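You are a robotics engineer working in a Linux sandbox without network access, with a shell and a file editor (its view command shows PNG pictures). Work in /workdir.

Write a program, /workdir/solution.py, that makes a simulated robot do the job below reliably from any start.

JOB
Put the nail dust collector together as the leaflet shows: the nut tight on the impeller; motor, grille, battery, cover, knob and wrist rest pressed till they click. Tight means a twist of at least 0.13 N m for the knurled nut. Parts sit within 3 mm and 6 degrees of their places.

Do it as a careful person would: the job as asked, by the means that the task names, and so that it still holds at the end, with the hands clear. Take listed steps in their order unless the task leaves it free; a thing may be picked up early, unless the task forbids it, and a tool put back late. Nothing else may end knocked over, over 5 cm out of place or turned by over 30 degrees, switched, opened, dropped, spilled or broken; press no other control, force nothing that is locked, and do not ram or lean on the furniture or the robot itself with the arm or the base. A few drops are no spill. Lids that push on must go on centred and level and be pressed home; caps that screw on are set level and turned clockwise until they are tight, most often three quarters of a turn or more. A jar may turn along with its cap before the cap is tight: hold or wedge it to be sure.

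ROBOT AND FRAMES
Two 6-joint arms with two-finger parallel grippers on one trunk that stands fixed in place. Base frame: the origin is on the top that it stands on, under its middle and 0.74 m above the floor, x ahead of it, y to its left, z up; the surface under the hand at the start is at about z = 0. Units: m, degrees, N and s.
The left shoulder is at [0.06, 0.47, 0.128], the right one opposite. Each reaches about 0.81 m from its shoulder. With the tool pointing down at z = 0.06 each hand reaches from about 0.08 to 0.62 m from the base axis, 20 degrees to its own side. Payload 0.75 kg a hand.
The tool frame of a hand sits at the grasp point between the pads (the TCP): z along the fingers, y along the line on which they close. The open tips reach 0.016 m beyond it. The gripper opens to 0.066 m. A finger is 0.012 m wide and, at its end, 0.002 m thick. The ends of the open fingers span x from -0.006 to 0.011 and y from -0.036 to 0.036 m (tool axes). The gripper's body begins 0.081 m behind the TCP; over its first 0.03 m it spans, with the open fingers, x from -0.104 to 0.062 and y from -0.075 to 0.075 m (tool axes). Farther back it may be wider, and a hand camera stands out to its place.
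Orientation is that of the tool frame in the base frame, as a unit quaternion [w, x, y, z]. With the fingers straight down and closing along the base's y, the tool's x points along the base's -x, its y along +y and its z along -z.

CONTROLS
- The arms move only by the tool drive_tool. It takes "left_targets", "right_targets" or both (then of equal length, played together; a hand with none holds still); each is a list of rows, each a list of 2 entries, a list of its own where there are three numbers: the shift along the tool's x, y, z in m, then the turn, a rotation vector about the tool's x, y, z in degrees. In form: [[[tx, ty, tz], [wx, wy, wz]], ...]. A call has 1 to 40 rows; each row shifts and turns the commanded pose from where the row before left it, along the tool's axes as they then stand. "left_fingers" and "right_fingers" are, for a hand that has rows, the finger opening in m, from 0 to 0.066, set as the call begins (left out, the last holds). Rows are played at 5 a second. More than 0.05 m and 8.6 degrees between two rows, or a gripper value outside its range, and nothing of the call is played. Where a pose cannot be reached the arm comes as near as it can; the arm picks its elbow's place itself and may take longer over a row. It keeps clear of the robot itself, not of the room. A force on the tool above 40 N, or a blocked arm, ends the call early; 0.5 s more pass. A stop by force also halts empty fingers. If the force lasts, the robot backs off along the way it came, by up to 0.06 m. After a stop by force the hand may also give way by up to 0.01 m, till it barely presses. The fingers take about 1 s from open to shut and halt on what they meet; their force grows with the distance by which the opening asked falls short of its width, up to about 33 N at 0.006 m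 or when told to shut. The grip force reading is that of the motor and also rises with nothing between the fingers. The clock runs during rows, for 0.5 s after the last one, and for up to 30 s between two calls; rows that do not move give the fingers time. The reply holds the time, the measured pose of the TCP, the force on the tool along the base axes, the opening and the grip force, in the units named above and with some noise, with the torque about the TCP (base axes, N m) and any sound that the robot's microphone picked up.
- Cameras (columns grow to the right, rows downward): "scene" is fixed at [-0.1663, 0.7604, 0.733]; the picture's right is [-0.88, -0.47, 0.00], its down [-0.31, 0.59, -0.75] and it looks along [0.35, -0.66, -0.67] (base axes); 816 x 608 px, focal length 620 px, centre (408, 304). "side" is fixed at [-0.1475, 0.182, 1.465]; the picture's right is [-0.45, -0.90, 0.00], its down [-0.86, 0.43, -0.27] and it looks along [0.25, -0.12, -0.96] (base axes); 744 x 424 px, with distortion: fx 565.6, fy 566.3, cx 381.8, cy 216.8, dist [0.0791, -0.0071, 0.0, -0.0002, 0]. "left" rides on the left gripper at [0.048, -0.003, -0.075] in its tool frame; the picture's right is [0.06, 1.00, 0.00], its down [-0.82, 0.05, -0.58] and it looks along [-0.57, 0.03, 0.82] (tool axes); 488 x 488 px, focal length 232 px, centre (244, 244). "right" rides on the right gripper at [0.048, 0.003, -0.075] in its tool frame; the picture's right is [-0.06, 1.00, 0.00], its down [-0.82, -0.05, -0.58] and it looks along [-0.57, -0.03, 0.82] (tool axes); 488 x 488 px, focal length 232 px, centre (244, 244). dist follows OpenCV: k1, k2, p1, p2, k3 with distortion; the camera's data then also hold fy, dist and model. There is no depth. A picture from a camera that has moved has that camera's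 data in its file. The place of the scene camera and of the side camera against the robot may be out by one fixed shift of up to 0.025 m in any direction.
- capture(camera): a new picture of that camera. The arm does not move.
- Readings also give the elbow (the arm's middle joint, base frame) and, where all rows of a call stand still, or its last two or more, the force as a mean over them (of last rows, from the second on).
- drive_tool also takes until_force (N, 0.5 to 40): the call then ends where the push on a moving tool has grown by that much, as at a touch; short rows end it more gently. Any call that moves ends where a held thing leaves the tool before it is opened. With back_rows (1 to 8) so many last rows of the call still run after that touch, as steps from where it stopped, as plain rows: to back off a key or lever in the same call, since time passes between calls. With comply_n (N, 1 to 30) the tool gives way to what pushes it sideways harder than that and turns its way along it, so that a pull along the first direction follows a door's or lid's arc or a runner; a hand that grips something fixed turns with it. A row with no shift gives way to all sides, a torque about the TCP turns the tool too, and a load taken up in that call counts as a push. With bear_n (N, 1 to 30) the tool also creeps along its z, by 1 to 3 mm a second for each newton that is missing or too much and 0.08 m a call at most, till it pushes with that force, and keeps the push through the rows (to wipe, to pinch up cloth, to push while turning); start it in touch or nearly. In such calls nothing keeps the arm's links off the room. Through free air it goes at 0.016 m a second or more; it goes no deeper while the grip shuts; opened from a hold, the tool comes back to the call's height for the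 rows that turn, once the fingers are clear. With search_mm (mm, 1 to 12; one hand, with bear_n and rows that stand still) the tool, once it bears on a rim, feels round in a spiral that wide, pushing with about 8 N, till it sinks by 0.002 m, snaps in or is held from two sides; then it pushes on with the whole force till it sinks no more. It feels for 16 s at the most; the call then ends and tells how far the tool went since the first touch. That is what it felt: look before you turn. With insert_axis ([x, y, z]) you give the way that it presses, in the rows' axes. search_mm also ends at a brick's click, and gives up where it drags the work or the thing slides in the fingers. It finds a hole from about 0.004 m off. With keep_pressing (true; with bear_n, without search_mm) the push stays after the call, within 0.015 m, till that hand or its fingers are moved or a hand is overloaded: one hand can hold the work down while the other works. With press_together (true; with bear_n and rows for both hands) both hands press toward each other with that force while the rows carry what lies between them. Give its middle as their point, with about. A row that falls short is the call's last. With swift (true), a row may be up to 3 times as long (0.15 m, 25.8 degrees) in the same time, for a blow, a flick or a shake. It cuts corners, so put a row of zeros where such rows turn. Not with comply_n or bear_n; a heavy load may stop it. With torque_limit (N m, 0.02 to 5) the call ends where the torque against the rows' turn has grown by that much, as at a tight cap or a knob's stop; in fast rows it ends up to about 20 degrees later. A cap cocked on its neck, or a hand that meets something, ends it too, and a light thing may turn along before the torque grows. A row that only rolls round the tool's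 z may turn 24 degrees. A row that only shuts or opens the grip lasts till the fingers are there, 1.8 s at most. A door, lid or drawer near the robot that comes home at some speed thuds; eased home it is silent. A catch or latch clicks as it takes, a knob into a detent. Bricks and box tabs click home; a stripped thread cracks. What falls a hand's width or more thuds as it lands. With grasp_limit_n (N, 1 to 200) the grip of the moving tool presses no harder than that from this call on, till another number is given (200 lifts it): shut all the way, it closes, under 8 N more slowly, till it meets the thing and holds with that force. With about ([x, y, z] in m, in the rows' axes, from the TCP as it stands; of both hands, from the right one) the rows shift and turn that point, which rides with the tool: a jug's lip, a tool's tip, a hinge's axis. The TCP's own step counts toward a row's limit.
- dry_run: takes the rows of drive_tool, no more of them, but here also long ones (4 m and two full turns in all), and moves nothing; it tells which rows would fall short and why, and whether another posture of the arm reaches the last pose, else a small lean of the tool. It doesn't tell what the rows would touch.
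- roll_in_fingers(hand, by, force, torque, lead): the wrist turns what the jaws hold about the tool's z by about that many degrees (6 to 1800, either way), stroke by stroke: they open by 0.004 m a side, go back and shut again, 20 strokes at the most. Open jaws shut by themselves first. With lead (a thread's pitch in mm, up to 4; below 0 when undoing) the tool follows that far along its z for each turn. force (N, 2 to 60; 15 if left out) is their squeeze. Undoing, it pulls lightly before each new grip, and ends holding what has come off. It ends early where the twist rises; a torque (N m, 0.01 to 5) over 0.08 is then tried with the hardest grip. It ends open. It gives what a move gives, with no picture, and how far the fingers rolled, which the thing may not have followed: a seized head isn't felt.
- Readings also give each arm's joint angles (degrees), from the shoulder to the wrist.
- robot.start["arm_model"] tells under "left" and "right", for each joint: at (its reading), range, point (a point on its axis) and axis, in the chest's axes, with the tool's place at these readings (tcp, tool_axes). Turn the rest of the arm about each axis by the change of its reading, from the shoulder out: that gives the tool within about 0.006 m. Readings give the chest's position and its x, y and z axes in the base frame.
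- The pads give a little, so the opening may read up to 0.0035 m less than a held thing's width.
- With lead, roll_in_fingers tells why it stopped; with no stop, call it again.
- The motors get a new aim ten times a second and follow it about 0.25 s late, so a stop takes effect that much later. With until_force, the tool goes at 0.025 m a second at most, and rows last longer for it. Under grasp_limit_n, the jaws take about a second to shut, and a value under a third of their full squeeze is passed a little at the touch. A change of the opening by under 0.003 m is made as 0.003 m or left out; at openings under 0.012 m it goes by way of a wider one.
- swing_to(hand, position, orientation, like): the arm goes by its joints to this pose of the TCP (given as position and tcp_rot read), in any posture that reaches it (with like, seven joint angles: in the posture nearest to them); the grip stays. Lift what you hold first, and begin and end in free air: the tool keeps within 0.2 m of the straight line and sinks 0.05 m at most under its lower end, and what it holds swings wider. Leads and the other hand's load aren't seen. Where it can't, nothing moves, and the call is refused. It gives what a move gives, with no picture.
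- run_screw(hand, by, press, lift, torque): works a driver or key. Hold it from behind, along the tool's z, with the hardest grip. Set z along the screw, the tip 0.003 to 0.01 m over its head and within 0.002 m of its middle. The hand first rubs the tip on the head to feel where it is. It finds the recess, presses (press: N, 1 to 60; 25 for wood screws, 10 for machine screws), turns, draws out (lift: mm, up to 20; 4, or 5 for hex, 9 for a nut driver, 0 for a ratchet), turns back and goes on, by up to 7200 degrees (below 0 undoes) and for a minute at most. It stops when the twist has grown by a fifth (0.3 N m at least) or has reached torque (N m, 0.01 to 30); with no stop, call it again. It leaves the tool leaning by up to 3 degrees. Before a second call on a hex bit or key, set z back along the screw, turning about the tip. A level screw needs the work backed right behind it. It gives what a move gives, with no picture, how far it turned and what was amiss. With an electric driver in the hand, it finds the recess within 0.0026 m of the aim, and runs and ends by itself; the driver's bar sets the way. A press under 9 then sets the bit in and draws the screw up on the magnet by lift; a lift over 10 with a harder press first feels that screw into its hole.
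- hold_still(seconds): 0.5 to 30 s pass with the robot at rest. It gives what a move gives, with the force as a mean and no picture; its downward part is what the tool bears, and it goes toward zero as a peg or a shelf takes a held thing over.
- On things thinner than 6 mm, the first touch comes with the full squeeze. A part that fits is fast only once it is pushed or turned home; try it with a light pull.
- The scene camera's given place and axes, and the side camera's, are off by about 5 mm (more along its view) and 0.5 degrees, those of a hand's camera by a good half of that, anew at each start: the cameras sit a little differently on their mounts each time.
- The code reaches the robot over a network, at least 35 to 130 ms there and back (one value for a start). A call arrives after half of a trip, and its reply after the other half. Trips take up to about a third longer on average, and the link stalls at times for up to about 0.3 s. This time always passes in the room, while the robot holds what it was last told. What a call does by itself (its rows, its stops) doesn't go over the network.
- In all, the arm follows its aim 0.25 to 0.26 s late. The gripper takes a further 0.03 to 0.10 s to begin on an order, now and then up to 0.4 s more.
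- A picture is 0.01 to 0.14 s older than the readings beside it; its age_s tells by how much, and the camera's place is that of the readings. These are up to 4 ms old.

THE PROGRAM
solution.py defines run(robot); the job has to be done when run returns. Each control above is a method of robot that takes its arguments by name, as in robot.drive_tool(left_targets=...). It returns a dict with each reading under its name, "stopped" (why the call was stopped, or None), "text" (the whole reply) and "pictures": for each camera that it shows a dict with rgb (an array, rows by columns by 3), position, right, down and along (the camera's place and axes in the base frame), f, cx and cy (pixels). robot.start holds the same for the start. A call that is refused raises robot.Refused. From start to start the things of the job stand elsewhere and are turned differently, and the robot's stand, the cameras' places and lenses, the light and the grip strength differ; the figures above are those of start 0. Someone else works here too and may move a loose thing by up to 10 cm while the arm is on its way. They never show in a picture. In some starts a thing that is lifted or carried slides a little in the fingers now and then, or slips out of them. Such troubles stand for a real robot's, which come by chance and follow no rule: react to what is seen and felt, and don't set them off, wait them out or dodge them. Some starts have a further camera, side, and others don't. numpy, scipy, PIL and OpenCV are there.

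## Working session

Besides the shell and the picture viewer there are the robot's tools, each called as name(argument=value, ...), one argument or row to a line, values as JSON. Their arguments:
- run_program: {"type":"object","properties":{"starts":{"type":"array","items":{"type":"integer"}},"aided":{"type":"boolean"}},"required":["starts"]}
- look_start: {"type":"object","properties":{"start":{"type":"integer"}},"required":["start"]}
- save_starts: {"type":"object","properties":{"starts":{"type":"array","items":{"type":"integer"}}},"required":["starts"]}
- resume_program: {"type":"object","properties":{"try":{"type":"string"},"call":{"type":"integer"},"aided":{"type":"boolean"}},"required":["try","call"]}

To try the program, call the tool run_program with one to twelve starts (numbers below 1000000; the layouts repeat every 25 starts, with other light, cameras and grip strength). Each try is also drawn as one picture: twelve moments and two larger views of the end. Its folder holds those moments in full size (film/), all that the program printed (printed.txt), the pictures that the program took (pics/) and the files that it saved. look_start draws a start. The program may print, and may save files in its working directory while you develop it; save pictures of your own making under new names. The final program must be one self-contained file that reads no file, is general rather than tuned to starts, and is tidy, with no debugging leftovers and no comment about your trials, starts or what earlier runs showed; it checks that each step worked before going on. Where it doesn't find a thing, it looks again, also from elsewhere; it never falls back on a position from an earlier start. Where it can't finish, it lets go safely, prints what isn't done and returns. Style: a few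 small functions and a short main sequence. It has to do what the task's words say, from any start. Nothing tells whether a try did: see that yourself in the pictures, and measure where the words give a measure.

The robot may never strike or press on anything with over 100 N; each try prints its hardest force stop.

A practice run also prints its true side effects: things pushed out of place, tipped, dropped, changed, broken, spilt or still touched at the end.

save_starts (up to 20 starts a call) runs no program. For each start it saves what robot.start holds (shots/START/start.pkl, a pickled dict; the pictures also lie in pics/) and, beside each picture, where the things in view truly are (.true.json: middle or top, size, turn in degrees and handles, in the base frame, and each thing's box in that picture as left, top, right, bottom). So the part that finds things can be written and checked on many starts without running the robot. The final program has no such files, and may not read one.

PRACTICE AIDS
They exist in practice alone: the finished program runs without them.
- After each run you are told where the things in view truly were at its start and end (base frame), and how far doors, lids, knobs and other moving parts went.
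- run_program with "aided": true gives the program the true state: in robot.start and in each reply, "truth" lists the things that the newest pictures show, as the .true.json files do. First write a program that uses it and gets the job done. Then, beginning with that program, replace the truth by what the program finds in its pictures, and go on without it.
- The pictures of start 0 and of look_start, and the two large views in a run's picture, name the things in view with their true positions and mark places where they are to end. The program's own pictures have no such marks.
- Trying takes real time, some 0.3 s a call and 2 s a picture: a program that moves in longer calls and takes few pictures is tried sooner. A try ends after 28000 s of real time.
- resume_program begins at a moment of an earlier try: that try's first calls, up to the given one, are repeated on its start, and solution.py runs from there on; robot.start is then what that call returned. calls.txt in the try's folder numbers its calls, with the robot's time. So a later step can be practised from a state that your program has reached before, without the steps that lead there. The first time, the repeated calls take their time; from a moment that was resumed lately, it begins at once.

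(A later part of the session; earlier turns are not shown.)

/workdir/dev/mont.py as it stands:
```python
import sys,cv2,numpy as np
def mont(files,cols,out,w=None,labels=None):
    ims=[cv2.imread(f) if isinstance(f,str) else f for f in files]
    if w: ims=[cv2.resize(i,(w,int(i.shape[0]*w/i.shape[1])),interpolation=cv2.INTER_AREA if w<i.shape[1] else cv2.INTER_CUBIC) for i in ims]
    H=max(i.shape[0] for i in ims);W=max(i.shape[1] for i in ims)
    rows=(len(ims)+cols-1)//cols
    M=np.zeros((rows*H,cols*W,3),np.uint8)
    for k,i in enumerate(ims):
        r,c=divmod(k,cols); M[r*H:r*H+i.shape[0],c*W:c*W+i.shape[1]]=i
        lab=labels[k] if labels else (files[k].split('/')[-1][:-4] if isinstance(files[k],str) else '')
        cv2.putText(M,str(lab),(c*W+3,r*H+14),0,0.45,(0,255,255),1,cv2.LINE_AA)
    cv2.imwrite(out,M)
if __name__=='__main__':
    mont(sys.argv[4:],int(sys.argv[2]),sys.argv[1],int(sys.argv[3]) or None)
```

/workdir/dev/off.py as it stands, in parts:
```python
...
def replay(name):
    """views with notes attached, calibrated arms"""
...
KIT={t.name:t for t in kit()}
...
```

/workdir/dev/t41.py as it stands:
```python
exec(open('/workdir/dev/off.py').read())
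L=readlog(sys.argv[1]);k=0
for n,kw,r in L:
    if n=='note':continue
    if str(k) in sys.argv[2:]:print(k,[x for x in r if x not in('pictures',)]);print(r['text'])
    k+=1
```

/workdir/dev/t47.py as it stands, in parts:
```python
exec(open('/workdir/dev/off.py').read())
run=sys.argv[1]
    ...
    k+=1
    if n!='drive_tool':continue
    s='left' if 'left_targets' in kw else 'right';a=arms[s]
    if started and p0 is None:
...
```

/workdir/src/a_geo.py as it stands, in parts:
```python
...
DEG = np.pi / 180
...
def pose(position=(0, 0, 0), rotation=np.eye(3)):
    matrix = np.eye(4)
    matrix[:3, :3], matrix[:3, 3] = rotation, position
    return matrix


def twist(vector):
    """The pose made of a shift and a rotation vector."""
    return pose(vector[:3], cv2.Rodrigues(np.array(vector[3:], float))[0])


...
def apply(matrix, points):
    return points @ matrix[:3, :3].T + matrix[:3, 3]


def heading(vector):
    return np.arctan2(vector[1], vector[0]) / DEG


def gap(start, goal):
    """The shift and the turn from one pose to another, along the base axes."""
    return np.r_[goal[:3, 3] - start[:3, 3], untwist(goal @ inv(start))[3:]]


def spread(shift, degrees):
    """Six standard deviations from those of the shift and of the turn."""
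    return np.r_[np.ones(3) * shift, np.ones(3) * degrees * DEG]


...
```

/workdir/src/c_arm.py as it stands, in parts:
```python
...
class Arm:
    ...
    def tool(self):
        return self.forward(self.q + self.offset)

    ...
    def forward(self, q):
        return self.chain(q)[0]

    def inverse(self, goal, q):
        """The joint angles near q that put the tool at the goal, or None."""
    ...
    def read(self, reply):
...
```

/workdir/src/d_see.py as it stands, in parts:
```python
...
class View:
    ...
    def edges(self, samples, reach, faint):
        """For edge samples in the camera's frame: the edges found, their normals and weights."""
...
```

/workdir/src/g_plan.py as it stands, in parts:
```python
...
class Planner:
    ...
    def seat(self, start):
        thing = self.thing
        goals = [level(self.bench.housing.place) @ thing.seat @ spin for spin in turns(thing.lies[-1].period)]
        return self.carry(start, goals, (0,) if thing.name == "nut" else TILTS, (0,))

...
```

```bash
cd /workdir; cat dev/rs.sh; cat dev/x8.py | head -60; python dev/calls.py 022_start3 168 186 | cut -c1-200; python dev/t41.py 022_start3 179 | head -40
```

```text
#!/bin/bash
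echo "$1 $2" > /workdir/dev/resume.txt


def run(robot):
    bench = Bench(robot)
    for arm in bench.arms:
        bench.park(arm)
    for arm, spot in zip(bench.arms, ((480, 420), (480, -540))):
        tool = at(*spot, 70) @ DOWN
        bench.travel(arm, arm.posture(tool), 8)
        arm.drive([[[0, 0, 0.004], [0, 0, 0]]] * 25, until_force=6)
        arm.dip(3)
        q0 = arm.q.copy()
        J = arm.chain(q0)[1].copy(); J[:3] /= 1000
        unit = J.T @ np.array([0, 0, -1.0, 0, 0, 0]) / 4.7
        E = np.eye(6)
        pats = [unit * f for f in (5, 10, 15, 20, 25, 20, 15, 10, 5, 0, 10, 20)]
        for j, d in ((2, .7), (4, 1.0), (0, .7), (3, 1.0), (5, 1.0)):
            pats += [unit * 20 + E[j] * d * k for k in (.5, 1, 0, -.5, -1, 0)]
        pats += [unit * 0]
        for p in pats:
            aim = q0 + arm.bias + p * DEG
            arm.play([(arm.aim + aim) / 2, aim], rest=5)
            note("k", side=arm.side, q=arm.q.copy(), aim=aim, q0=q0, F=np.array(arm.reply[arm.side + "_mean force"]), T=np.array(arm.reply[arm.side + "_wrist_torque"]))
        arm.straight(at(z=60) @ arm.tool)
168 l 8 2.5s tips [285.2 124.1  50.6] z [ 0.1 -0.8] q5 -4 F [0.9, -0.9, -1.2] T 0.01 o 22.6 33.0  
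169 l 5 1.5s tips [284.4 125.1  43.9] z [-0.3  0.1] q5 -4 F [-1.0, 3.4, 4.7] T 0.0 o 22.6 32.9  
    load nut m0.77 [-0.  -0.   0.3] [-0.  0.  0.]
    housing  m0.84 [302.8  97.5   1.1] [-0.5  0.2  0.4] [ 0.1  0.1 -0.1] 79
    tap {'name': 'nut', 'way': array([-0.18,  0.3 , -4.1 ]), 'spot': array([-0.03, -0.03,  0.  ])}
171 l 12 5.3s tips [282.8 124.9  43.4] z [-0.8  0.3] q5 -44 F [-1.0, 0.0, 9.1] T 0.1 o 22.6 32.4 torque_limit=0.1  
172 l 13 3.4s tips [283.5 125.3  40.9] z [-0.6  0.6] q5 45 F [-0.2, 1.6, 1.4] T -0.01 o 34.4 0.0 left_fingers=0.034  
173 l 3 1.5s tips [284.4 127.4  40.5] z [-0.7  0.8] q5 45 F [-0.2, 1.4, 4.9] T 0.02 o 22.6 20.8 left_fingers=0.02  
174 l 12 4.6s tips [282.9 125.9  40. ] z [-0.8  0.6] q5 -44 F [-1.3, 0.1, 5.0] T 0.1 o 22.6 20.8 torque_limit=0.1  
175 l 13 3.4s tips [284.  124.8  39. ] z [-0.4  0.4] q5 45 F [0.4, -1.4, 1.0] T -0.09 o 33.5 0.0 left_fingers=0.034  
176 l 3 1.6s tips [284.7 127.2  38.6] z [-0.6  0.8] q5 45 F [-0.1, 2.1, 4.9] T -0.01 o 22.6 21.8 left_fingers=0.02  
177 l 12 4.6s tips [282.7 125.9  38.3] z [-0.7  0.8] q5 -44 F [-1.6, 2.5, 1.2] T 0.11 o 22.6 21.3 torque_limit=0.1  
178 l 13 3.4s tips [282.9 125.   38.1] z [-0.7  0.6] q5 45 F [-0.8, 1.8, 1.2] T -0.1 o 33.5 0.0 left_fingers=0.034  
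179 l 3 1.5s tips [283.5 126.4  38.1] z [-0.6  0.8] q5 45 F [0.1, 1.1, 2.7] T -0.09 o 22.3 21.3 left_fingers=0.02 pop 
180 l 12 4.2s tips [283.5 126.7  37.6] z [-0.8  0.9] q5 -44 F [-0.6, 2.7, 2.3] T 0.1 o 22.3 21.0 torque_limit=0.1  
181 l 6 1.8s tips [283.5 126.7  37.6] z [-0.7  0.8] q5 -44 F [-0.2, 0.0, 3.2] T 0.12 o 22.3 32.9 left_fingers=0.0  
182 l 11 2.7s tips [283.3 126.8  37.6] z [-0.8  0.9] q5 -45 F [-0.6, 0.7, 3.9] T 0.07 o 22.3 31.9  
183 l 11 2.8s tips [283.3 126.6  36. ] z [-0.8  1. ] q5 -45 F [-0.5, -0.1, -0.2] T -0.01 o 22.3 32.1  
184 l 11 2.0s tips [283. 127.  36.] z [-0.8  1. ] q5 -45 F [0.1, -1.1, 4.2] T 0.0 o 22.3 32.4 snap stopped in row 8 (left hand): the force on the tool passed its limit at 46 N (the readings are from 
185 l 13 3.4s tips [282.1 125.3  36.1] z [-1.   0.5] q5 45 F [-0.3, 3.2, -0.4] T -0.06 o 34.1 0.0 left_fingers=0.034  
186 l 3 1.6s tips [283.2 125.8  36.2] z [-1.   0.6] q5 45 F [-0.9, 1.6, 1.4] T 0.0 o 22.3 21.2 left_fingers=0.02 pop 
179 ['stopped', 'text', 'time', 'left_position', 'left_tcp_rot', 'left_ft_force', 'left_mean force', 'left_wrist_torque', 'left_width', 'left_grip_force', 'left_joint angles', 'left_elbow', 'right_position', 'right_tcp_rot', 'right_ft_force', 'right_mean force', 'right_wrist_torque', 'right_width', 'right_grip_force', 'right_joint angles', 'right_elbow', "left joints allow a turn about the tool's z of", 'chest position', 'chest axes', 'heard', 'truth']
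time: 401.9
left_position: [0.2906, 0.1252, 0.0531]
left_tcp_rot: [0.018, 0.122, 0.992, 0.015]
left_ft_force: [0.1, 1.1, 2.7]
left_mean force: [-0.63, 1.61, 1.63]
left_wrist_torque: [0.06, 0.09, -0.09]
left_width: 0.0223
left_grip_force: 21.3
left_joint angles: [57.5, 18.2, 0.0, 99.9, -3.0, 61.9, 44.9]
left_elbow: [0.1411, 0.3429, 0.394]
right_position: [0.3287, -0.4671, 0.2876]
right_tcp_rot: [-0.049, -0.017, 0.998, 0.032]
right_ft_force: [-0.3, -0.3, -0.1]
right_mean force: [-0.13, -0.21, 0.16]
right_wrist_torque: [0.01, -0.02, 0.0]
right_width: 0.0431
right_grip_force: 0.0
right_joint angles: [-1.9, -12.4, 0.0, 92.4, 3.5, 105.9, -3.1]
right_elbow: [0.054, -0.47, 0.4339]
left joints allow a turn about the tool's z of: [220.0, -130.0]
chest position: [-0.0001, -0.0001, 0.128]
chest axes: [[1.0, 0.0, 0.0], [0.0, 1.0, 0.0], [0.0, 0.0, 1.0]]
heard: pop
```

```bash
cd /workdir; cat > dev/t48.py <<'EOF'
exec(open('/workdir/dev/off.py').read())
for run in sys.argv[1:]:
    L,arms,V=replay(run);k=0;C={};pend=0
    for s,a in arms.items():a.read(L[0][2]);C[s]=a.forward(a.q)
    for n,kw,r in L[1:]:
        if n=='note':continue
        k+=1
        if n!='drive_tool':continue
        s='left' if 'left_targets' in kw else 'right';a=arms[s];q0=a.q;a.read(r)
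        before=a.inverse(C[s],a.q)
        for row in kw[s+'_targets']:C[s]=C[s]@twist(np.ravel(row)*spread(1000,1))
        if r['stopped']:
            if 'torque' in r['stopped']:
                print(run,k,r['stopped'][:250]);print('   before: aim-q',((before-q0)/DEG).round(2),' moved',((a.q-q0)/DEG).round(2));pend=3
            C[s]=a.forward(a.q)
        elif pend:
            pend-=1;print('   ',k,'aim-q',((a.inverse(C[s],a.q)-a.q)/DEG).round(2),'moved',((a.q-q0)/DEG).round(2))
EOF
python dev/t48.py 022_start{4,5,7,9,11,3}
```

```text
022_start4 248 stopped in row 11 (right hand): the torque grew by the amount asked; the commanded pose is now the measured one
   before: aim-q [ 0.14 -1.5   1.74 -0.1  -1.05 -0.34]  moved [-0.09  0.09 -0.17 -0.01  0.1  65.86]
    249 aim-q [ 0.22 -0.54 -0.75  0.06  0.67  0.33] moved [  0.    -0.69   2.25  -0.17  -1.74 -66.54]
    250 aim-q [ 0.26 -0.58 -0.65  0.04  0.49  0.62] moved [-0.04  0.03 -0.1   0.03  0.18 -0.29]
    251 aim-q [ 0.3  -0.54 -0.72 -0.07  0.55  0.68] moved [-0.04 -0.03  0.07  0.11 -0.06 -0.06]
022_start4 300 stopped in row 12 (right hand): the torque grew by the amount asked; the commanded pose is now the measured one
   before: aim-q [ 0.04 -0.3   0.49 -0.55 -0.51  0.54]  moved [-0.3   0.03  0.04 -0.11 -0.18 88.06]
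    301 aim-q [ 0.16 -0.25  0.17  0.09 -0.06 -0.14] moved [  0.18  -0.03   0.47  -0.53  -0.5  -87.38]
    302 aim-q [-0.1  -0.16 -0.05  0.05 -0.03 -0.03] moved [ 0.26 -0.08  0.22  0.04 -0.03 -0.11]
    303 aim-q [-0.05 -0.1  -0.17 -0.06  0.06  0.02] moved [-0.04 -0.06  0.12  0.11 -0.09 -0.06]
022_start5 276 stopped in row 7 (right hand): the torque grew by the amount asked; the commanded pose is now the measured one
   before: aim-q [ 0.19  0.46 -1.07 -0.68  0.47  0.13]  moved [-0.06 -0.01  0.06  0.03 -0.03 44.63]
    277 aim-q [ 0.27  0.43 -0.29 -0.1   0.31  0.55] moved [ -0.02   0.04  -0.82  -0.61   0.16 -45.05]
    278 aim-q [ 0.11  0.45 -0.28 -0.12  0.18  0.64] moved [ 0.17 -0.02 -0.01  0.02  0.14 -0.09]
    279 aim-q [ 0.04  0.98 -1.36  0.18  0.72  0.83] moved [ -0.07   0.11 -17.2    0.28  16.58  -0.52]
022_start5 292 stopped in row 3 (left hand): the torque grew by the amount asked; the commanded pose is now the measured one
   before: aim-q [-0.29 -0.42 -0.38  0.08  0.4   0.3 ]  moved [  0.05   0.09  -0.14   0.16   0.6  -14.04]
    293 aim-q [-0.26 -0.51 -0.59  0.03  0.38 -0.47] moved [-0.08 -0.14  0.17 -0.11 -0.28 14.81]
    294 aim-q [-0.23 -0.58 -0.43 -0.14  0.33 -0.73] moved [-0.03  0.07 -0.15  0.17  0.06  0.26]
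    295 aim-q [-0.23 -0.58 -0.43 -0.14  0.33 -0.73] moved [0. 0. 0. 0. 0. 0.]
022_start7 194 stopped in row 10 (right hand): the torque grew by the amount asked; the commanded pose is now the measured one
   before: aim-q [-0.24 -1.32  0.36  0.5  -0.65 -0.21]  moved [-0.28 -0.07  0.05  0.17 -0.18 65.04]
    195 aim-q [ 0.24 -0.71  0.13  0.17  0.15 -0.02] moved [ -0.2   -0.61   0.1    0.15  -0.47 -65.24]
    196 aim-q [ 0.   -0.71  0.07 -0.14 -0.34  0.42] moved [ 0.24  0.01  0.05  0.31  0.49 -0.44]
    197 aim-q [-0.06 -0.62 -0.07 -0.01 -0.18  0.32] moved [ 0.06 -0.09  0.14 -0.13 -0.16  0.1 ]
022_start7 320 stopped in row 3 (right hand): the torque grew by the amount asked; the commanded pose is now the measured one
   before: aim-q [ 0.38 -0.4   0.63 -0.79 -0.35  0.51]  moved [-0.03 -0.04  0.07 -0.   -0.17 10.93]
    321 aim-q [ 0.04 -0.33  0.42  0.32 -0.17 -0.33] moved [  0.37  -0.01   0.16  -1.11  -0.03 -10.09]
    322 aim-q [ 0.04 -0.3   0.31  0.2  -0.1  -0.03] moved [ 0.   -0.03  0.1   0.12 -0.08 -0.3 ]
    323 aim-q [ 0.03 -0.3   0.32  0.2  -0.1   0.13] moved [ 0.    0.   -0.   -0.    0.01 -0.16]
022_start9 266 stopped in row 9 (right hand): the torque grew by the amount asked; the commanded pose is now the measured one
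   before: aim-q [ 0.4  -1.12  1.01 -0.66 -0.32 -0.29]  moved [ 0.04  0.08 -0.   -0.04  0.01 62.3 ]
    267 aim-q [ 0.28 -0.37 -0.12  0.04  0.01  0.19] moved [  0.1   -0.07   0.29  -0.57  -0.43 -62.78]
    268 aim-q [ 0.16 -0.37 -0.08  0.02 -0.14  0.32] moved [ 0.12  0.   -0.04  0.02  0.15 -0.13]
    269 aim-q [ 0.11 -0.27 -0.26  0.15  0.04  0.33] moved [ 0.05 -0.1   0.19 -0.13 -0.18 -0.  ]
022_start11 274 stopped in row 9 (right hand): the torque grew by the amount asked; the commanded pose is now the measured one
   before: aim-q [ 0.36 -0.77  1.61 -0.67 -1.03  0.58]  moved [-0.04  0.14 -0.15  0.1   0.13 56.26]
    275 aim-q [ 0.33 -0.83  0.43  0.04 -0.01 -0.31] moved [  0.07  -0.06   1.36  -0.81  -1.2  -55.37]
    276 aim-q [ 0.37 -0.89  0.56  0.   -0.18 -0.  ] moved [-0.04  0.06 -0.13  0.04  0.17 -0.31]
    277 aim-q [ 0.37 -0.89  0.56  0.   -0.18 -0.  ] moved [0. 0. 0. 0. 0. 0.]
022_start3 276 stopped in row 10 (left hand): the torque grew by the amount asked; the commanded pose is now the measured one
   before: aim-q [-0.87 -0.75  0.36  0.98 -0.64 -1.07]  moved [ -0.26  -0.02   0.07  -0.02  -0.01 -66.07]
    277 aim-q [-0.24 -0.75  0.23  0.03 -0.13 -0.03] moved [-0.37  0.03  0.07  0.96 -0.53 65.03]
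    278 aim-q [-0.22 -0.71  0.18  0.03 -0.13 -0.57] moved [-0.02 -0.04  0.05  0.    0.01  0.55]
    279 aim-q [-0.18 -0.65  0.1  -0.05 -0.01 -0.51] moved [-0.03 -0.05  0.08  0.08 -0.12 -0.07]
```

```bash
cd /workdir; cat > dev/t49.py <<'EOF'
exec(open('/workdir/dev/off.py').read())
run=sys.argv[1];lo,hi=map(int,sys.argv[2:4])
L,arms,V=replay(run);k=0;C={};pend=0
for s,a in arms.items():a.read(L[0][2]);C[s]=a.forward(a.q)
for n,kw,r in L[1:]:
    if n=='note':continue
    k+=1
    if n!='drive_tool':continue
    s='left' if 'left_targets' in kw else 'right';a=arms[s];q0=a.q;a.read(r)
    for row in kw[s+'_targets']:C[s]=C[s]@twist(np.ravel(row)*spread(1000,1))
    if r['stopped']:C[s]=a.forward(a.q)
    if lo<=k<=hi:
        aim=a.inverse(C[s],a.q);g=gap(a.forward(a.q),C[s])
        print(k,len(kw[s+'_targets']),[f'{x}={y}' for x,y in kw.items() if 'targets' not in x],'q',(a.q/DEG).round(2),'aim-q',((aim-a.q)/DEG).round(2),g[:3].round(1),'F',a.force, [l for l in r['text'].split('\n') if not l.startswith(('left','right','chest','time','truth'))])
EOF
python dev/t49.py 022_start4 195 252 | cut -c1-230
```

```text
195 8 [] q [80.39 45.02 51.17  2.94 83.96  5.64] aim-q [-0.27 -0.16  0.53  0.42 -0.23 -0.56] [ 0.9 -1.3 -1.1] F [-0.7, -0.4, 1.8] []
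196 8 [] q [80.46 45.07 51.21  2.76 84.19  5.49] aim-q [-0.06 -0.67  0.18  0.69 -0.19 -0.26] [-1.6  0.9  5.6] F [-2.0, -4.6, -1.6] []
197 8 [] q [80.42 45.1  50.66  2.53 84.29  5.64] aim-q [ 0.05 -0.65  0.77  0.76 -0.35 -0.31] [-3.3 -0.7  2.4] F [0.8, 3.1, 1.9] []
198 8 [] q [80.47 44.93 51.1   2.95 83.79  5.8 ] aim-q [-0.35 -0.06  0.58  0.42 -0.05 -0.66] [ 1.6 -2.4 -2.4] F [-1.4, 1.4, 2.7] []
199 8 [] q [80.49 44.98 50.73  2.53 84.34  5.81] aim-q [-0.05 -0.6   0.63  0.7  -0.16 -0.46] [-2.1 -1.   2.6] F [0.2, 3.5, 0.2] []
200 8 [] q [80.31 45.   51.56  2.93 83.91  5.47] aim-q [-0.24 -0.06  0.16  0.4  -0.02 -0.42] [ 0.8 -0.6 -0.1] F [-0.7, -5.4, -0.3] []
201 5 [] q [80.34 46.15 50.9   2.89 84.4   5.5 ] aim-q [-0.02 -0.17  0.7   0.63 -0.43 -0.37] [-2.1 -0.8 -1.8] F [-1.6, -6.0, 2.8] []
203 12 ['torque_limit=0.1'] q [80.36 46.45 50.38  2.79 84.89 44.75] aim-q [-0.04 -0.47  1.22  0.73 -0.92  0.25] [-2.3 -0.9 -1.6] F [-0.6, -6.9, 4.9] []
204 13 ['right_fingers=0.034'] q [ 80.38  46.31  51.19   2.74  83.92 -44.04] aim-q [-0.06 -0.33  0.41  0.78  0.05 -0.96] [-2.3 -1.   1.3] F [0.0, 1.1, 1.6] []
205 3 ['right_fingers=0.0195'] q [ 80.36  46.58  50.74   2.87  84.55 -44.41] aim-q [-0.04 -0.6   0.86  0.65 -0.58 -0.59] [-1.9 -0.4  1.5] F [0.1, -0.2, 3.7] []
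206 12 ['torque_limit=0.1'] q [80.38 46.51 50.92  2.9  84.33 44.83] aim-q [-0.06 -0.5   0.8   0.62 -0.52  0.17] [-1.7 -0.6  0.8] F [-1.0, -8.8, 0.2] []
207 13 ['right_fingers=0.034'] q [ 80.39  46.67  51.2    2.95  84.22 -44.42] aim-q [-0.06 -0.65  0.52  0.57 -0.41 -0.58] [-1.3  0.4  3.7] F [-0.7, -2.6, 0.2] []
208 3 ['right_fingers=0.0195'] q [ 80.34  46.66  51.2    2.83  84.27 -44.61] aim-q [-0.02 -0.64  0.52  0.69 -0.46 -0.39] [-2.1  0.7  3.6] F [-0.5, -3.5, 1.6] []
209 12 ['torque_limit=0.1'] q [80.42 46.91 50.72  3.04 84.61 44.5 ] aim-q [-0.1  -0.91  0.95  0.48 -0.73  0.5 ] [-0.7 -0.1  3.9] F [-1.3, -7.5, 0.6] []
210 13 ['right_fingers=0.034'] q [ 80.37  46.93  50.74   2.98  84.52 -44.43] aim-q [-0.05 -0.94  0.92  0.54 -0.64 -0.57] [-1.4 -0.1  4.3] F [-1.1, -3.2, -0.2] []
211 3 ['right_fingers=0.0195'] q [ 80.36  46.9   50.81   3.05  84.35 -44.6 ] aim-q [-0.04 -0.9   0.86  0.47 -0.47 -0.4 ] [-1.3 -0.5  4.3] F [-1.5, -9.7, -0.6] []
212 12 ['torque_limit=0.1'] q [80.35 46.92 50.76  2.99 84.4  44.43] aim-q [-0.03 -0.94  0.84  0.53 -0.44  0.57] [-1.6 -0.5  4.8] F [-0.2, 1.4, 0.2] []
213 13 ['right_fingers=0.034'] q [ 80.27  46.78  50.36   2.98  85.05 -44.24] aim-q [ 0.05 -0.8   1.24  0.54 -1.09 -0.76] [-2.3  0.1  1.3] F [-1.6, -8.4, -1.2] []
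214 3 ['right_fingers=0.0195'] q [ 80.37  46.9   50.14   2.97  85.16 -44.55] aim-q [-0.05 -0.92  1.46  0.55 -1.2  -0.45] [-1.5 -0.4  1.3] F [-1.5, -11.4, 0.1] []
215 12 ['torque_limit=0.1'] q [80.33 46.7  50.61  3.04 84.67 44.68] aim-q [-0.01 -0.69  1.11  0.48 -0.86  0.32] [-1.6 -0.5  0.9] F [1.0, 6.4, 5.5] []
216 13 ['right_fingers=0.034'] q [ 80.27  46.76  50.75   2.91  84.47 -44.26] aim-q [ 0.05 -0.75  0.97  0.61 -0.65 -0.74] [-2.7 -0.3  2.3] F [-1.0, -6.2, -1.1] []
217 3 ['right_fingers=0.0195'] q [ 80.37  46.79  50.72   3.01  84.44 -44.59] aim-q [-0.05 -0.78  1.    0.5  -0.62 -0.42] [-1.4 -0.7  2.4] F [-0.7, -2.2, -0.2] []
218 12 ['torque_limit=0.1'] q [80.32 47.02 50.38  3.09 84.73 44.66] aim-q [-0.   -1.    1.35  0.43 -0.94  0.34] [-1.6 -0.8  2.7] F [0.1, 5.7, 6.1] []
219 13 ['right_fingers=0.034'] q [ 80.27  46.99  50.68   3.09  84.49 -44.44] aim-q [ 0.05 -0.97  1.05  0.43 -0.7  -0.57] [-2.  -0.3  4. ] F [0.6, -0.9, 0.3] []
220 3 ['right_fingers=0.0195'] q [ 80.27  46.94  50.78   3.09  84.45 -44.54] aim-q [ 0.05 -0.92  0.95  0.43 -0.65 -0.46] [-2.  -0.1  4. ] F [0.1, 3.2, 2.3] []
221 12 ['torque_limit=0.1'] q [80.3  47.02 50.71  3.19 84.46 44.46] aim-q [ 0.02 -1.02  0.95  0.32 -0.57  0.54] [-1.4 -0.4  5. ] F [-1.2, -2.9, -0.4] []
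222 13 ['right_fingers=0.034'] q [ 80.33  47.01  50.67   3.17  84.33 -44.14] aim-q [-0.01 -1.01  0.99  0.35 -0.44 -0.86] [-1.3 -1.   4.7] F [0.2, 4.3, 0.0] []
223 3 ['right_fingers=0.0195'] q [ 80.33  46.99  50.72   3.16  84.31 -44.5 ] aim-q [-0.01 -1.    0.94  0.36 -0.42 -0.51] [-1.3 -0.9  4.8] F [-0.7, -2.9, 0.6] []
224 12 ['torque_limit=0.1'] q [80.23 47.16 50.5   3.2  84.52 44.9 ] aim-q [ 0.09 -1.19  1.08  0.32 -0.53  0.09] [-2.1 -0.8  5.9] F [-2.1, -8.5, -4.3] []
225 13 ['right_fingers=0.034'] q [ 80.25  47.16  50.44   3.16  84.77 -44.3 ] aim-q [ 0.07 -1.19  1.14  0.36 -0.78 -0.7 ] [-1.9 -0.1  5.6] F [0.4, 1.4, 0.8] []
226 3 ['right_fingers=0.0195'] q [ 80.21  47.14  50.47   3.26  84.75 -44.72] aim-q [ 0.11 -1.17  1.11  0.26 -0.75 -0.28] [-2.  -0.1  5.5] F [1.4, 5.3, 3.1] []
227 12 ['torque_limit=0.1'] q [80.27 47.21 50.4   3.35 84.78 44.79] aim-q [ 0.05 -1.27  1.09  0.17 -0.67  0.21] [-1.1 -0.4  6.6] F [0.3, 6.5, 0.7] []
228 13 ['right_fingers=0.034'] q [ 80.3   47.16  50.35   3.09  85.01 -44.23] aim-q [ 0.02 -1.22  1.13  0.43 -0.89 -0.77] [-1.6  0.3  5.9] F [-0.6, -6.8, -1.2] []
229 3 ['right_fingers=0.0195'] q [ 80.28  47.17  50.24   3.23  84.83 -44.53] aim-q [ 0.04 -1.22  1.24  0.29 -0.71 -0.47] [-1.5 -0.8  5.4] F [1.0, 7.6, 3.5] []
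230 12 ['torque_limit=0.1'] q [80.26 47.27 50.07  3.24 85.01 44.55] aim-q [ 0.06 -1.34  1.34  0.28 -0.8   0.45] [-1.7 -0.8  6.1] F [-0.4, 1.4, 0.5] []
231 13 ['right_fingers=0.034'] q [ 80.23  47.2   49.96   3.23  85.08 -44.41] aim-q [ 0.09 -1.28  1.45  0.29 -0.87 -0.59] [-2.  -1.   4.9] F [0.0, 3.6, 0.0] []
232 3 ['right_fingers=0.0195'] q [ 80.21  47.12  50.13   3.37  85.07 -44.51] aim-q [ 0.12 -1.19  1.28  0.15 -0.86 -0.49] [-1.7 -0.5  4.9] F [0.8, 6.2, 3.5] []
233 12 ['torque_limit=0.1'] q [80.21 47.19 50.12  3.4  84.99 44.63] aim-q [ 0.11 -1.26  1.3   0.12 -0.79  0.37] [-1.6 -0.8  5.4] F [0.7, 4.8, 2.1] []
234 13 ['right_fingers=0.034'] q [ 80.18  47.03  49.95   3.37  85.33 -44.36] aim-q [ 0.14 -1.1   1.47  0.15 -1.14 -0.64] [-1.9 -0.4  3. ] F [-1.0, -9.9, -0.3] []
235 3 ['right_fingers=0.0195'] q [ 80.16  46.99  49.94   3.47  85.37 -44.91] aim-q [ 0.16 -1.06  1.48  0.05 -1.17 -0.1 ] [-1.8 -0.4  2.5] F [-0.1, -1.8, 2.1] []
236 12 ['torque_limit=0.1'] q [80.22 47.01 49.99  3.39 85.31 44.51] aim-q [ 0.1  -1.05  1.53  0.12 -1.23  0.49] [-1.5 -0.5  2.2] F [0.2, 1.7, 3.5] []
237 13 ['right_fingers=0.034'] q [ 80.2   47.04  50.06   3.38  85.21 -44.2 ] aim-q [ 0.12 -1.09  1.46  0.14 -1.13 -0.81] [-1.7 -0.4  2.9] F [-1.6, -7.1, 0.1] []
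238 3 ['right_fingers=0.0195'] q [ 80.2   46.95  50.23   3.44  85.   -44.62] aim-q [ 0.12 -1.    1.29  0.07 -0.92 -0.38] [-1.5 -0.6  2.9] F [-1.9, -8.6, 0.3] []
239 12 ['torque_limit=0.1'] q [80.16 47.04 50.16  3.56 85.04 44.93] aim-q [ 0.16 -1.07  1.43 -0.04 -1.05  0.07] [-1.5 -0.7  2.9] F [-2.3, -7.8, 0.4] []
240 13 ['right_fingers=0.034'] q [ 80.18  47.02  50.18   3.23  85.04 -44.26] aim-q [ 0.14 -1.04  1.4   0.29 -1.05 -0.74] [-2.4 -0.4  2.8] F [-1.8, -7.6, 0.0] []
241 3 ['right_fingers=0.0195'] q [ 80.16  46.96  50.28   3.44  84.93 -44.82] aim-q [ 0.16 -0.99  1.3   0.08 -0.94 -0.18] [-1.9 -0.5  2.8] F [-1.4, -2.1, 2.3] []
242 12 ['torque_limit=0.1'] q [80.14 47.33 49.75  3.54 85.43 44.57] aim-q [ 0.18 -1.34  1.88 -0.02 -1.5   0.43] [-1.7 -0.6  3.2] F [-2.0, -12.7, 0.4] []
243 13 ['right_fingers=0.034'] q [ 80.12  47.3   50.24   3.48  85.1  -44.56] aim-q [ 0.2  -1.31  1.38  0.04 -1.17 -0.44] [-2.   0.4  5.5] F [-0.9, -5.5, -0.6] []
244 3 ['right_fingers=0.0195'] q [ 80.14  47.25  50.39   3.51  84.76 -44.71] aim-q [ 0.18 -1.26  1.23  0.   -0.82 -0.29] [-1.8 -0.3  5.8] F [0.0, 0.9, -0.4] []
245 12 ['torque_limit=0.1'] q [80.13 47.4  50.13  3.66 85.02 44.85] aim-q [ 0.19 -1.45  1.38 -0.14 -0.94  0.15] [-1.4 -0.4  6.7] F [0.2, -1.5, -1.1] []
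246 13 ['right_fingers=0.034'] q [ 80.12  47.4   49.84   3.7   84.98 -44.58] aim-q [ 0.2  -1.45  1.68 -0.18 -0.9  -0.42] [-1.6 -1.7  5.2] F [0.3, 6.7, 0.5] []
247 3 ['right_fingers=0.0195'] q [ 80.18  47.46  49.78   3.62  85.13 -44.66] aim-q [ 0.14 -1.5   1.74 -0.1  -1.05 -0.34] [-1.2 -1.4  5.4] F [0.6, 7.8, 1.4] []
248 12 ['torque_limit=0.1'] q [80.09 47.55 49.6   3.61 85.23 21.21] aim-q [0. 0. 0. 0. 0. 0.] [0. 0. 0.] F [-2.0, -10.8, 0.4] ['stopped in row 11 (right hand): the torque grew by the amount asked; the commanded pose is now the mea
249 11 ['right_fingers=0.034'] q [ 80.1   46.86  51.86   3.44  83.49 -45.33] aim-q [ 0.22 -0.54 -0.75  0.06  0.67  0.33] [-2.1  1.9  9.1] F [0.6, 5.9, -2.3] []
250 3 ['right_fingers=0.0195'] q [ 80.06  46.89  51.76   3.47  83.67 -45.62] aim-q [ 0.26 -0.58 -0.65  0.04  0.49  0.62] [-2.3  2.2  8.9] F [0.3, 3.9, -0.6] []
251 6 ['right_fingers=0.0'] q [ 80.02  46.86  51.82   3.58  83.61 -45.68] aim-q [ 0.3  -0.54 -0.72 -0.07  0.55  0.68] [-2.3  2.2  8.9] F [2.0, 6.8, 0.5] []
252 1 [] q [ 80.18  46.87  51.66   3.6   84.43 -44.2 ] aim-q [ 0.14 -0.56 -0.56 -0.09 -0.27  1.2 ] [-0.3  4.1  8.1] F [-0.8, -10.1, -1.4] []
```

```bash
cd /workdir; cat > dev/t50.py <<'EOF'
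exec(open('/workdir/dev/off.py').read())
def hyp(name,row):
    t,w=np.array(row[0]),np.array(row[1])
    if name=='r1':w=w.round(1)
    if name=='r2':w=w.round(2)
    if name=='t4':t=t.round(4)
    x=np.r_[t*1000,w*DEG]
    if name=='after':return twist(np.r_[0,0,0,x[3:]])@pose(x[:3])
    if name=='half':return twist(np.r_[0,0,0,x[3:]/2])@pose(x[:3])@twist(np.r_[0,0,0,x[3:]/2])
    if name in('xyz','XYZ'):return pose(x[:3],Rotation.from_euler(name,x[3:]).as_matrix())
    return twist(x)
for run,lo,hi in(('022_start4',204,247),('022_start9',195,265),('022_start11',187,216)):
  L,arms,V=replay(run)
  for name in 'plain r1 r2 t4 after half xyz XYZ'.split():
    k=0;C=None;R=[]
    for n,kw,r in L[1:]:
        if n=='note':continue
        k+=1
        if n!='drive_tool' or not lo<=k<=hi:continue
        s='left' if 'left_targets' in kw else 'right';a=arms[s];a.read(r)
        if C is None:C=a.forward(a.q);continue
        for row in kw[s+'_targets']:C=C@hyp(name,row)
        if kw.get(s+'_fingers',0)>.03:R.append((a.inverse(C,a.q)-a.q)/DEG)
    R=np.array(R);print(run,name,len(R),'slope',np.polyfit(np.arange(len(R)),R,1)[0].round(3))
EOF
python dev/t50.py
```

```text
022_start4 plain 14 slope [ 0.02 -0.04  0.06 -0.05 -0.04  0.01]
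022_start4 r1 14 slope [-0.01 -0.1   0.17  0.04 -0.14 -0.24]
022_start4 r2 14 slope [ 0.   -0.03  0.03 -0.   -0.01  0.01]
022_start4 t4 14 slope [ 0.01 -0.02  0.02 -0.05 -0.03 -0.  ]
022_start4 after 14 slope [ 0.02 -0.08  0.12 -0.05 -0.06  0.01]
022_start4 half 14 slope [ 0.02 -0.06  0.09 -0.05 -0.05  0.01]
022_start4 xyz 14 slope [ 0.02 -0.04  0.05 -0.05 -0.03  0.01]
022_start4 XYZ 14 slope [ 0.02 -0.05  0.08 -0.05 -0.06  0.01]
022_start9 plain 23 slope [ 0.01 -0.02 -0.02 -0.04  0.02  0.  ]
022_start9 r1 23 slope [ 0.04 -0.06  0.05 -0.12 -0.05 -0.16]
022_start9 r2 23 slope [-0.   -0.03 -0.01  0.    0.01  0.01]
022_start9 t4 23 slope [ 0.01 -0.02 -0.01 -0.04  0.01 -0.  ]
022_start9 after 23 slope [ 0.01 -0.05  0.03 -0.04 -0.    0.01]
022_start9 half 23 slope [ 0.01 -0.03  0.   -0.04  0.01  0.01]
022_start9 xyz 23 slope [ 0.01 -0.01 -0.04 -0.04  0.03  0.  ]
022_start9 XYZ 23 slope [ 0.01 -0.03 -0.   -0.04 -0.    0.01]
022_start11 plain 9 slope [ 0.02 -0.05  0.01 -0.05 -0.02  0.05]
022_start11 r1 9 slope [ 0.05 -0.03 -0.03 -0.14  0.04 -0.1 ]
022_start11 r2 9 slope [ 0.   -0.04 -0.01 -0.02  0.    0.05]
022_start11 t4 9 slope [-0.01 -0.05 -0.01 -0.05 -0.    0.02]
022_start11 after 9 slope [ 0.02 -0.08  0.05 -0.05 -0.03  0.05]
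022_start11 half 9 slope [ 0.02 -0.06  0.03 -0.05 -0.02  0.05]
022_start11 xyz 9 slope [ 0.01 -0.04 -0.   -0.05 -0.    0.05]
022_start11 XYZ 9 slope [ 0.02 -0.06  0.02 -0.05 -0.03  0.05]
```

```bash
cd /workdir; sed -i "s/    if name=='t4':t=t.round(4)/    if name=='t4':t=t.round(4)\n    if name=='r2t4':t=t.round(4);w=w.round(2)\n    if name=='r2t5':t=t.round(5);w=w.round(2)\n    if name=='r3t4':t=t.round(4);w=w.round(3)/; s/'plain r1 r2 t4 after half xyz XYZ'/'plain r2t4 r2t5 r3t4'/; s/('022_start11',187,216))/('022_start11',187,273),('022_start3',186,275),('022_start7',200,319),('022_start5',170,275))/" dev/t50.py; python dev/t50.py
```

```text
022_start4 plain 14 slope [ 0.02 -0.04  0.06 -0.05 -0.04  0.01]
022_start4 r2t4 14 slope [-0.01 -0.   -0.01 -0.    0.   -0.  ]
022_start4 r2t5 14 slope [ 0.   -0.03  0.03 -0.   -0.01  0.01]
022_start4 r3t4 14 slope [ 0.01 -0.02  0.02 -0.04 -0.03 -0.  ]
022_start9 plain 23 slope [ 0.01 -0.02 -0.02 -0.04  0.02  0.  ]
022_start9 r2t4 23 slope [-0.01 -0.03 -0.    0.    0.    0.  ]
022_start9 r2t5 23 slope [-0.01 -0.02 -0.02  0.    0.01  0.  ]
022_start9 r3t4 23 slope [ 0.01 -0.02 -0.01 -0.03  0.02 -0.  ]
022_start11 plain 23 slope [ 0.03 -0.07  0.08 -0.07 -0.05  0.04]
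022_start11 r2t4 23 slope [-0.02 -0.06  0.04 -0.02 -0.02  0.  ]
022_start11 r2t5 23 slope [ 0.01 -0.07  0.08 -0.03 -0.04  0.03]
022_start11 r3t4 23 slope [-0.01 -0.07  0.05 -0.06 -0.03  0.01]
022_start3 plain 20 slope [-0.06 -0.03  0.02  0.05 -0.01 -0.07]
022_start3 r2t4 20 slope [ 0.   -0.   -0.01  0.    0.   -0.01]
022_start3 r2t5 20 slope [-0.04 -0.02  0.01  0.    0.   -0.05]
022_start3 r3t4 20 slope [-0.02 -0.01 -0.    0.05 -0.01 -0.03]
022_start7 plain 19 slope [ 0.02  0.02  0.04 -0.04 -0.01  0.01]
022_start7 r2t4 19 slope [ 0.    0.04  0.01  0.01  0.01 -0.  ]
022_start7 r2t5 19 slope [ 0.01  0.02  0.04  0.01 -0.01  0.01]
022_start7 r3t4 19 slope [ 0.02  0.04 -0.   -0.03  0.02  0.  ]
022_start5 plain 23 slope [ 0.02  0.04 -0.07 -0.04  0.04  0.02]
022_start5 r2t4 23 slope [-0.01  0.01 -0.01 -0.01  0.01  0.02]
022_start5 r2t5 23 slope [ 0.01  0.02 -0.03 -0.01  0.01  0.03]
022_start5 r3t4 23 slope [ 0.01  0.02 -0.04 -0.04  0.03  0.01]
```

```bash
cd /workdir; cat > dev/t51.py <<'EOF'
exec(open('/workdir/dev/off.py').read())
names=sys.argv[1].split(',')
for run in sys.argv[2:]:
    L,arms,V=replay(run);k=0;H=G=None;pend=None
    for n,kw,r in L[1:]:
        if n=='note':
            if kw['tag']=='housing' and kw['match']>.5:H=kw['place']
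            if kw['tag']=='load':G=kw['grip']
            if kw['tag']=='tap' and kw['name'] in names:
                t=KIT[kw['name']];P=inv(H)@a.tool@G;foot=t.shape.edges[:,:3].copy();foot[:,2]=0
                z=apply(P,foot)[:,2]-t.seat[2,3]-t.entry;per=t.lies[-1].period or 1;yaw=(heading(P[:,0])+per/2)%per-per/2
                if kw['name']=='rest':yaw=heading(P[:,0])%180-90
                print(f"\n{run[4:]} {k} {kw['name']} way",kw['way'].round(1),'foot %.1f..%.1f'%(z.min(),z.max()),'yaw %.1f'%yaw,end='');pend=t
            continue
        k+=1
        if n!='drive_tool':continue
        s='left' if 'left_targets' in kw else 'right';a=arms[s];a.read(r)
        if pend and len(kw[s+'_targets'])!=5:
            P=inv(H)@a.tool@G;z=apply(P,foot)[:,2]-pend.seat[2,3];print('  then',(P[:3,3]-pend.seat[:3,3]).round(1),'foot %.1f..%.1f'%(z.min(),z.max()),r.get('heard') or '',end='')
        pend=None
print()
EOF
python dev/t51.py filter,grille,impeller 022_start{4,5,7,9,11,3} 021_start{3,4}; python dev/t51.py rest 022_start{4,5,7,9,11,3};python dev/t51.py motor,battery,cover,knob 022_start{4,5,7,9,11,3}
```

```text
start4 148 impeller way [-0.5  0.9 -8.1] foot -8.8..-7.4 yaw 0.0  then [-0.7  0.  -1.1] foot -1.7..-0.6 
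start4 336 filter way [-0.2  0.6 -6.4] foot -7.2..-5.5 yaw 0.0  then [ 0.1 -0.  -1.1] foot -2.1..-0.1 
start4 372 grille way [ 0.1  0.4 -4.9] foot -5.3..-4.5 yaw 0.1  then [ 0.2 -0.  -0.3] foot -0.7..0.1 
start5 119 impeller way [ 0.4  0.2 -5.1] foot -5.6..-4.5 yaw -0.1  then [ 0.1  0.4 -1.1] foot -2.0..-0.3 
start5 334 filter way [-0.  -2.2 -5.3] foot -10.3..-0.3 yaw -0.1  then [ 0.7 -3.8  6.4] foot 0.7..12.0 
start5 386 filter way [-0.4 -0.2 -6.3] foot -6.6..-6.0 yaw -0.1  then [-0.1 -0.4 -1.2] foot -1.5..-0.8 
start5 420 grille way [-0.1  1.2 -3.8] foot -4.2..-3.4 yaw -0.2  then [0.  0.6 0.8] foot 0.4..1.2 
start7 121 impeller way [-0.1 -0.5 -4.6] foot -5.1..-4.2 yaw 0.0  then [ 0.5 -0.8 10. ] foot 9.3..10.6 
start7 358 filter way [ 0.3 -0.5 -6.6] foot -7.8..-5.4 yaw 0.3  then [ 0.5 -0.5 -1.7] foot -3.1..-0.3 
start7 403 grille way [ 0.8 -3.3 -2.1] foot -4.9..0.7 yaw -0.1  then [ 1.  -3.4  2.8] foot 0.0..5.5 
start9 134 impeller way [-0.3  0.9 -8.3] foot -8.7..-7.9 yaw -0.1  then [ 0.2 -0.  -1.3] foot -1.6..-1.0 
start9 318 filter way [ 0.6 -0.1  0.4] foot -0.5..1.3 yaw 2.7
start9 327 filter way [-1.8 -0.5 -6.3] foot -7.9..-4.6 yaw 0.2  then [-1.6 -1.1  1.1] foot -0.9..3.2 
start9 355 grille way [-0.7  0.5 -3.7] foot -3.9..-3.6 yaw 0.1  then [-0.5  0.2  1. ] foot 0.8..1.3 
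start11 137 impeller way [-0.2  0.7 -7.1] foot -8.0..-6.2 yaw -0.1  then [ 0.3 -0.  -1.6] foot -2.5..-0.7 
start11 306 filter way [-0.9  1.1 -1.1] foot -2.7..0.4 yaw 0.4
start11 314 filter way [ 1.  -1.  -2.9] foot -6.3..0.5 yaw -0.8  then [ 1.  -1.8  7.7] foot 3.9..11.6 
start11 390 grille way [-0.1 -0.1 -0. ] foot -0.3..0.3 yaw -0.8
start11 401 grille way [ 0.   0.7 -4.9] foot -5.5..-4.2 yaw 0.2  then [0.  0.4 0. ] foot -0.6..0.7 
start3 118 impeller way [-0.4  0.9 -7.9] foot -8.3..-7.5 yaw 0.0  then [ 0.6  0.2 -1.6] foot -1.9..-1.4 
start3 307 filter way [-0.3  0.8 -5.4] foot -9.8..-1.1 yaw -0.2  then [-0.3  0.7 -0.9] foot -5.3..3.5 
start3 333 grille way [-0.8  0.6 -3.9] foot -4.2..-3.6 yaw -0.0  then [-0.3  0.2  1. ] foot 0.5..1.4 
start3 124 impeller way [-0.6  0.7 15.2  0.  -0.  -0. ] foot -7.3..-6.4 yaw -0.0  then [-0.1  0.6 -1.5] foot -1.9..-1.1 
start3 307 filter way [-0.4  1.1 10.   0.1  0.  -0. ] foot -9.2..-0.8 yaw -0.1  then [ 0.   0.7 -0.9] foot -5.0..3.3 
start3 334 grille way [-0.8  0.5  2.6  0.   0.  -0. ] foot -4.1..-0.6 yaw -0.1  then [-0.5 -0.2  0.2] foot -1.2..1.6 
start4 130 impeller way [-0.2  0.9 15.6  0.   0.   0. ] foot -6.8..-6.0 yaw 0.1  then [ 0.   0.2 -0.8] foot -1.3..-0.3 
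start4 349 filter way [-0.4 -0.4  8.9 -0.   0.   0. ] foot -8.3..-3.9 yaw 0.0  then [ 0.1 -0.9 -1. ] foot -3.1..1.1 
start4 382 grille way [-0.1 -1.5  2.6 -0.  -0.  -0. ] foot -6.4..1.7 yaw -0.1  then [-0.4 -2.7  2.2] foot -2.2..6.5 

start4 481 rest way [-0.1  0.1  0. ] foot -0.4..0.5 yaw 0.1
start4 489 rest way [0.1 0.  0.2] foot -0.5..1.0 yaw 0.1
start4 497 rest way [-0.4 -0.4  0.2] foot -0.4..0.8 yaw 0.1
start4 504 rest way [0.1 1.2 0.2] foot -0.4..0.8 yaw 0.1
start5 545 rest way [-0.1  0.7 -2.6] foot -2.7..-2.6 yaw -0.1  then [-1.   1.7  0.6] foot 0.4..0.8 
start7 540 rest way [-0.3 -1.2  0.1] foot -0.6..0.7 yaw 0.2
start7 551 rest way [-1.8  0.7 -7. ] foot -7.2..-6.7 yaw 0.2  then [-1.7  0.7  1.9] foot 1.7..2.1 
start9 483 rest way [ 1.4  1.5 -1.2] foot -1.7..-0.7 yaw -0.0
start9 490 rest way [ 0.2 -0.1 -0.6] foot -0.8..-0.3 yaw 0.2
start9 496 rest way [-0.7  0.3 -0.7] foot -1.2..-0.1 yaw -0.0
start9 516 rest way [-0.5 -1.2 -0.9] foot -1.4..-0.3 yaw 0.1
start11 538 rest way [-0.3 -0.7 -0. ] foot -0.7..0.6 yaw 0.1
start11 555 rest way [ 0.  -0.1  0.3] foot -0.2..0.8 yaw 0.1
start11 567 rest way [-0.2  1.4 -0.1] foot -0.8..0.7 yaw -0.0
start11 574 rest way [-0.6  1.   0.3] foot -0.3..0.8 yaw -0.1
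start3 467 rest way [-0.7  0.8 -3.2] foot -3.8..-2.7 yaw 0.3  then [-1.1  0.7  1.9] foot 1.2..2.6 

start4 92 motor way [-0.4 -1.  -1.6] foot -1.8..-1.4 yaw 0.1
start4 100 motor way [ 0.1 -0.6 -1.3] foot -1.6..-1.1 yaw 0.2
start4 107 motor way [-0.6  0.3 -1.7] foot -2.7..-0.6 yaw -0.8
start4 117 motor way [-0.  -0.  -2.3] foot -2.5..-2.1 yaw -0.6  then [-0.3  0.7 -0.4] foot -0.6..-0.2 
start4 400 battery way [-1.4  0.3 -6.8] foot -7.3..-6.3 yaw -0.1  then [-1.   0.3  3.7] foot 3.4..4.1 
start4 429 cover way [-0.6 -0.2 -7.8] foot -9.4..-6.2 yaw -0.4  then [-0.2  0.2  1.3] foot -0.2..2.8 
start4 456 knob way [-0.1 -0.5 -8.3] foot -8.5..-8.0 yaw 0.2  then [ 0.1 -0.2  2.3] foot 2.1..2.4 
start5 88 motor way [ 0.6  0.1 -3.2] foot -3.4..-2.9 yaw 2.0  then [ 0.6  1.6 -0.4] foot -0.5..-0.2 
start5 455 battery way [ 0.6 -0.5 -6.9] foot -7.4..-6.5 yaw -0.2  then [1.5 0.1 5.3] foot 5.0..5.7 
start5 487 cover way [-0.1  0.6 -5.9] foot -6.4..-5.5 yaw -0.2  then [0.3 0.5 0.7] foot 0.2..1.2 
start5 520 knob way [ 0.1  0.  -6.2] foot -6.6..-5.9 yaw -0.1  then [0.5 0.7 1.5] foot 1.1..1.8 
start7 89 motor way [-0.5 -0.4 -3.1] foot -3.6..-2.7 yaw 0.6  then [-0.4  0.4  1.5] foot 1.2..1.9 
start7 454 battery way [-1.3 -0.6 -5.8] foot -6.8..-4.8 yaw 0.0  then [-0.1 -0.3  2.2] foot 1.4..3.0 
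start7 483 cover way [-0.6 -0.2 -7.1] foot -7.5..-6.6 yaw -0.3  then [-0.2  0.4  0.5] foot 0.1..0.9 
start7 511 knob way [-0.1 -0.2 -6.6] foot -6.9..-6.3 yaw -0.2  then [0.1 0.  2.1] foot 1.8..2.4 
start9 104 motor way [ 0.5 -0.3 -3.4] foot -3.8..-3.1 yaw 1.1  then [0.5 0.5 0.9] foot 0.6..1.3 
start9 390 battery way [-1.7 -0.3 -4.9] foot -5.6..-4.3 yaw 0.1  then [-0.8  0.4  5.8] foot 5.5..6.0 
start9 423 cover way [-0.4 -0.5 -7. ] foot -7.4..-6.6 yaw 0.3  then [0.1 0.3 0.9] foot 0.7..1.0 
start9 453 knob way [ 0.1  0.1 -6.9] foot -7.1..-6.8 yaw -0.2  then [0.5 0.6 0.5] foot 0.3..0.6 
start11 102 motor way [ 1.5  0.9 -6.6] foot -6.6..-6.5 yaw -0.2  then [ 1.3  1.  -1.8] foot -1.8..-1.7 
start11 434 battery way [-0.7 -0.2 -7.6] foot -8.1..-7.1 yaw -0.2  then [-0.   0.   3.3] foot 3.0..3.7 
start11 480 cover way [-0.1 -0.8 -6.4] foot -6.8..-5.9 yaw -0.1  then [ 0.3 -0.2  0.4] foot 0.1..0.7 
start11 512 knob way [-0.4 -1.2 -2.4] foot -2.5..-2.3 yaw 0.2  then [0.  0.2 0.3] foot 0.1..0.4 
start3 89 motor way [-0.2 -1.5 -5.2] foot -5.5..-4.9 yaw 1.1  then [ 0.3 -1.6 -2.2] foot -2.4..-2.0 
start3 367 battery way [ 0.2 -0.3 -5.9] foot -6.2..-5.7 yaw 0.2  then [1.1 0.1 7.4] foot 7.1..7.7 
start3 396 cover way [-0.2 -0.3 -5. ] foot -5.4..-4.7 yaw -0.2  then [0.3 0.7 1.2] foot 0.9..1.4 
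start3 437 knob way [ 0.3 -0.2 -5. ] foot -5.1..-4.9 yaw 0.0  then [-0.  -0.3  2.4] foot 2.3..2.5 
```

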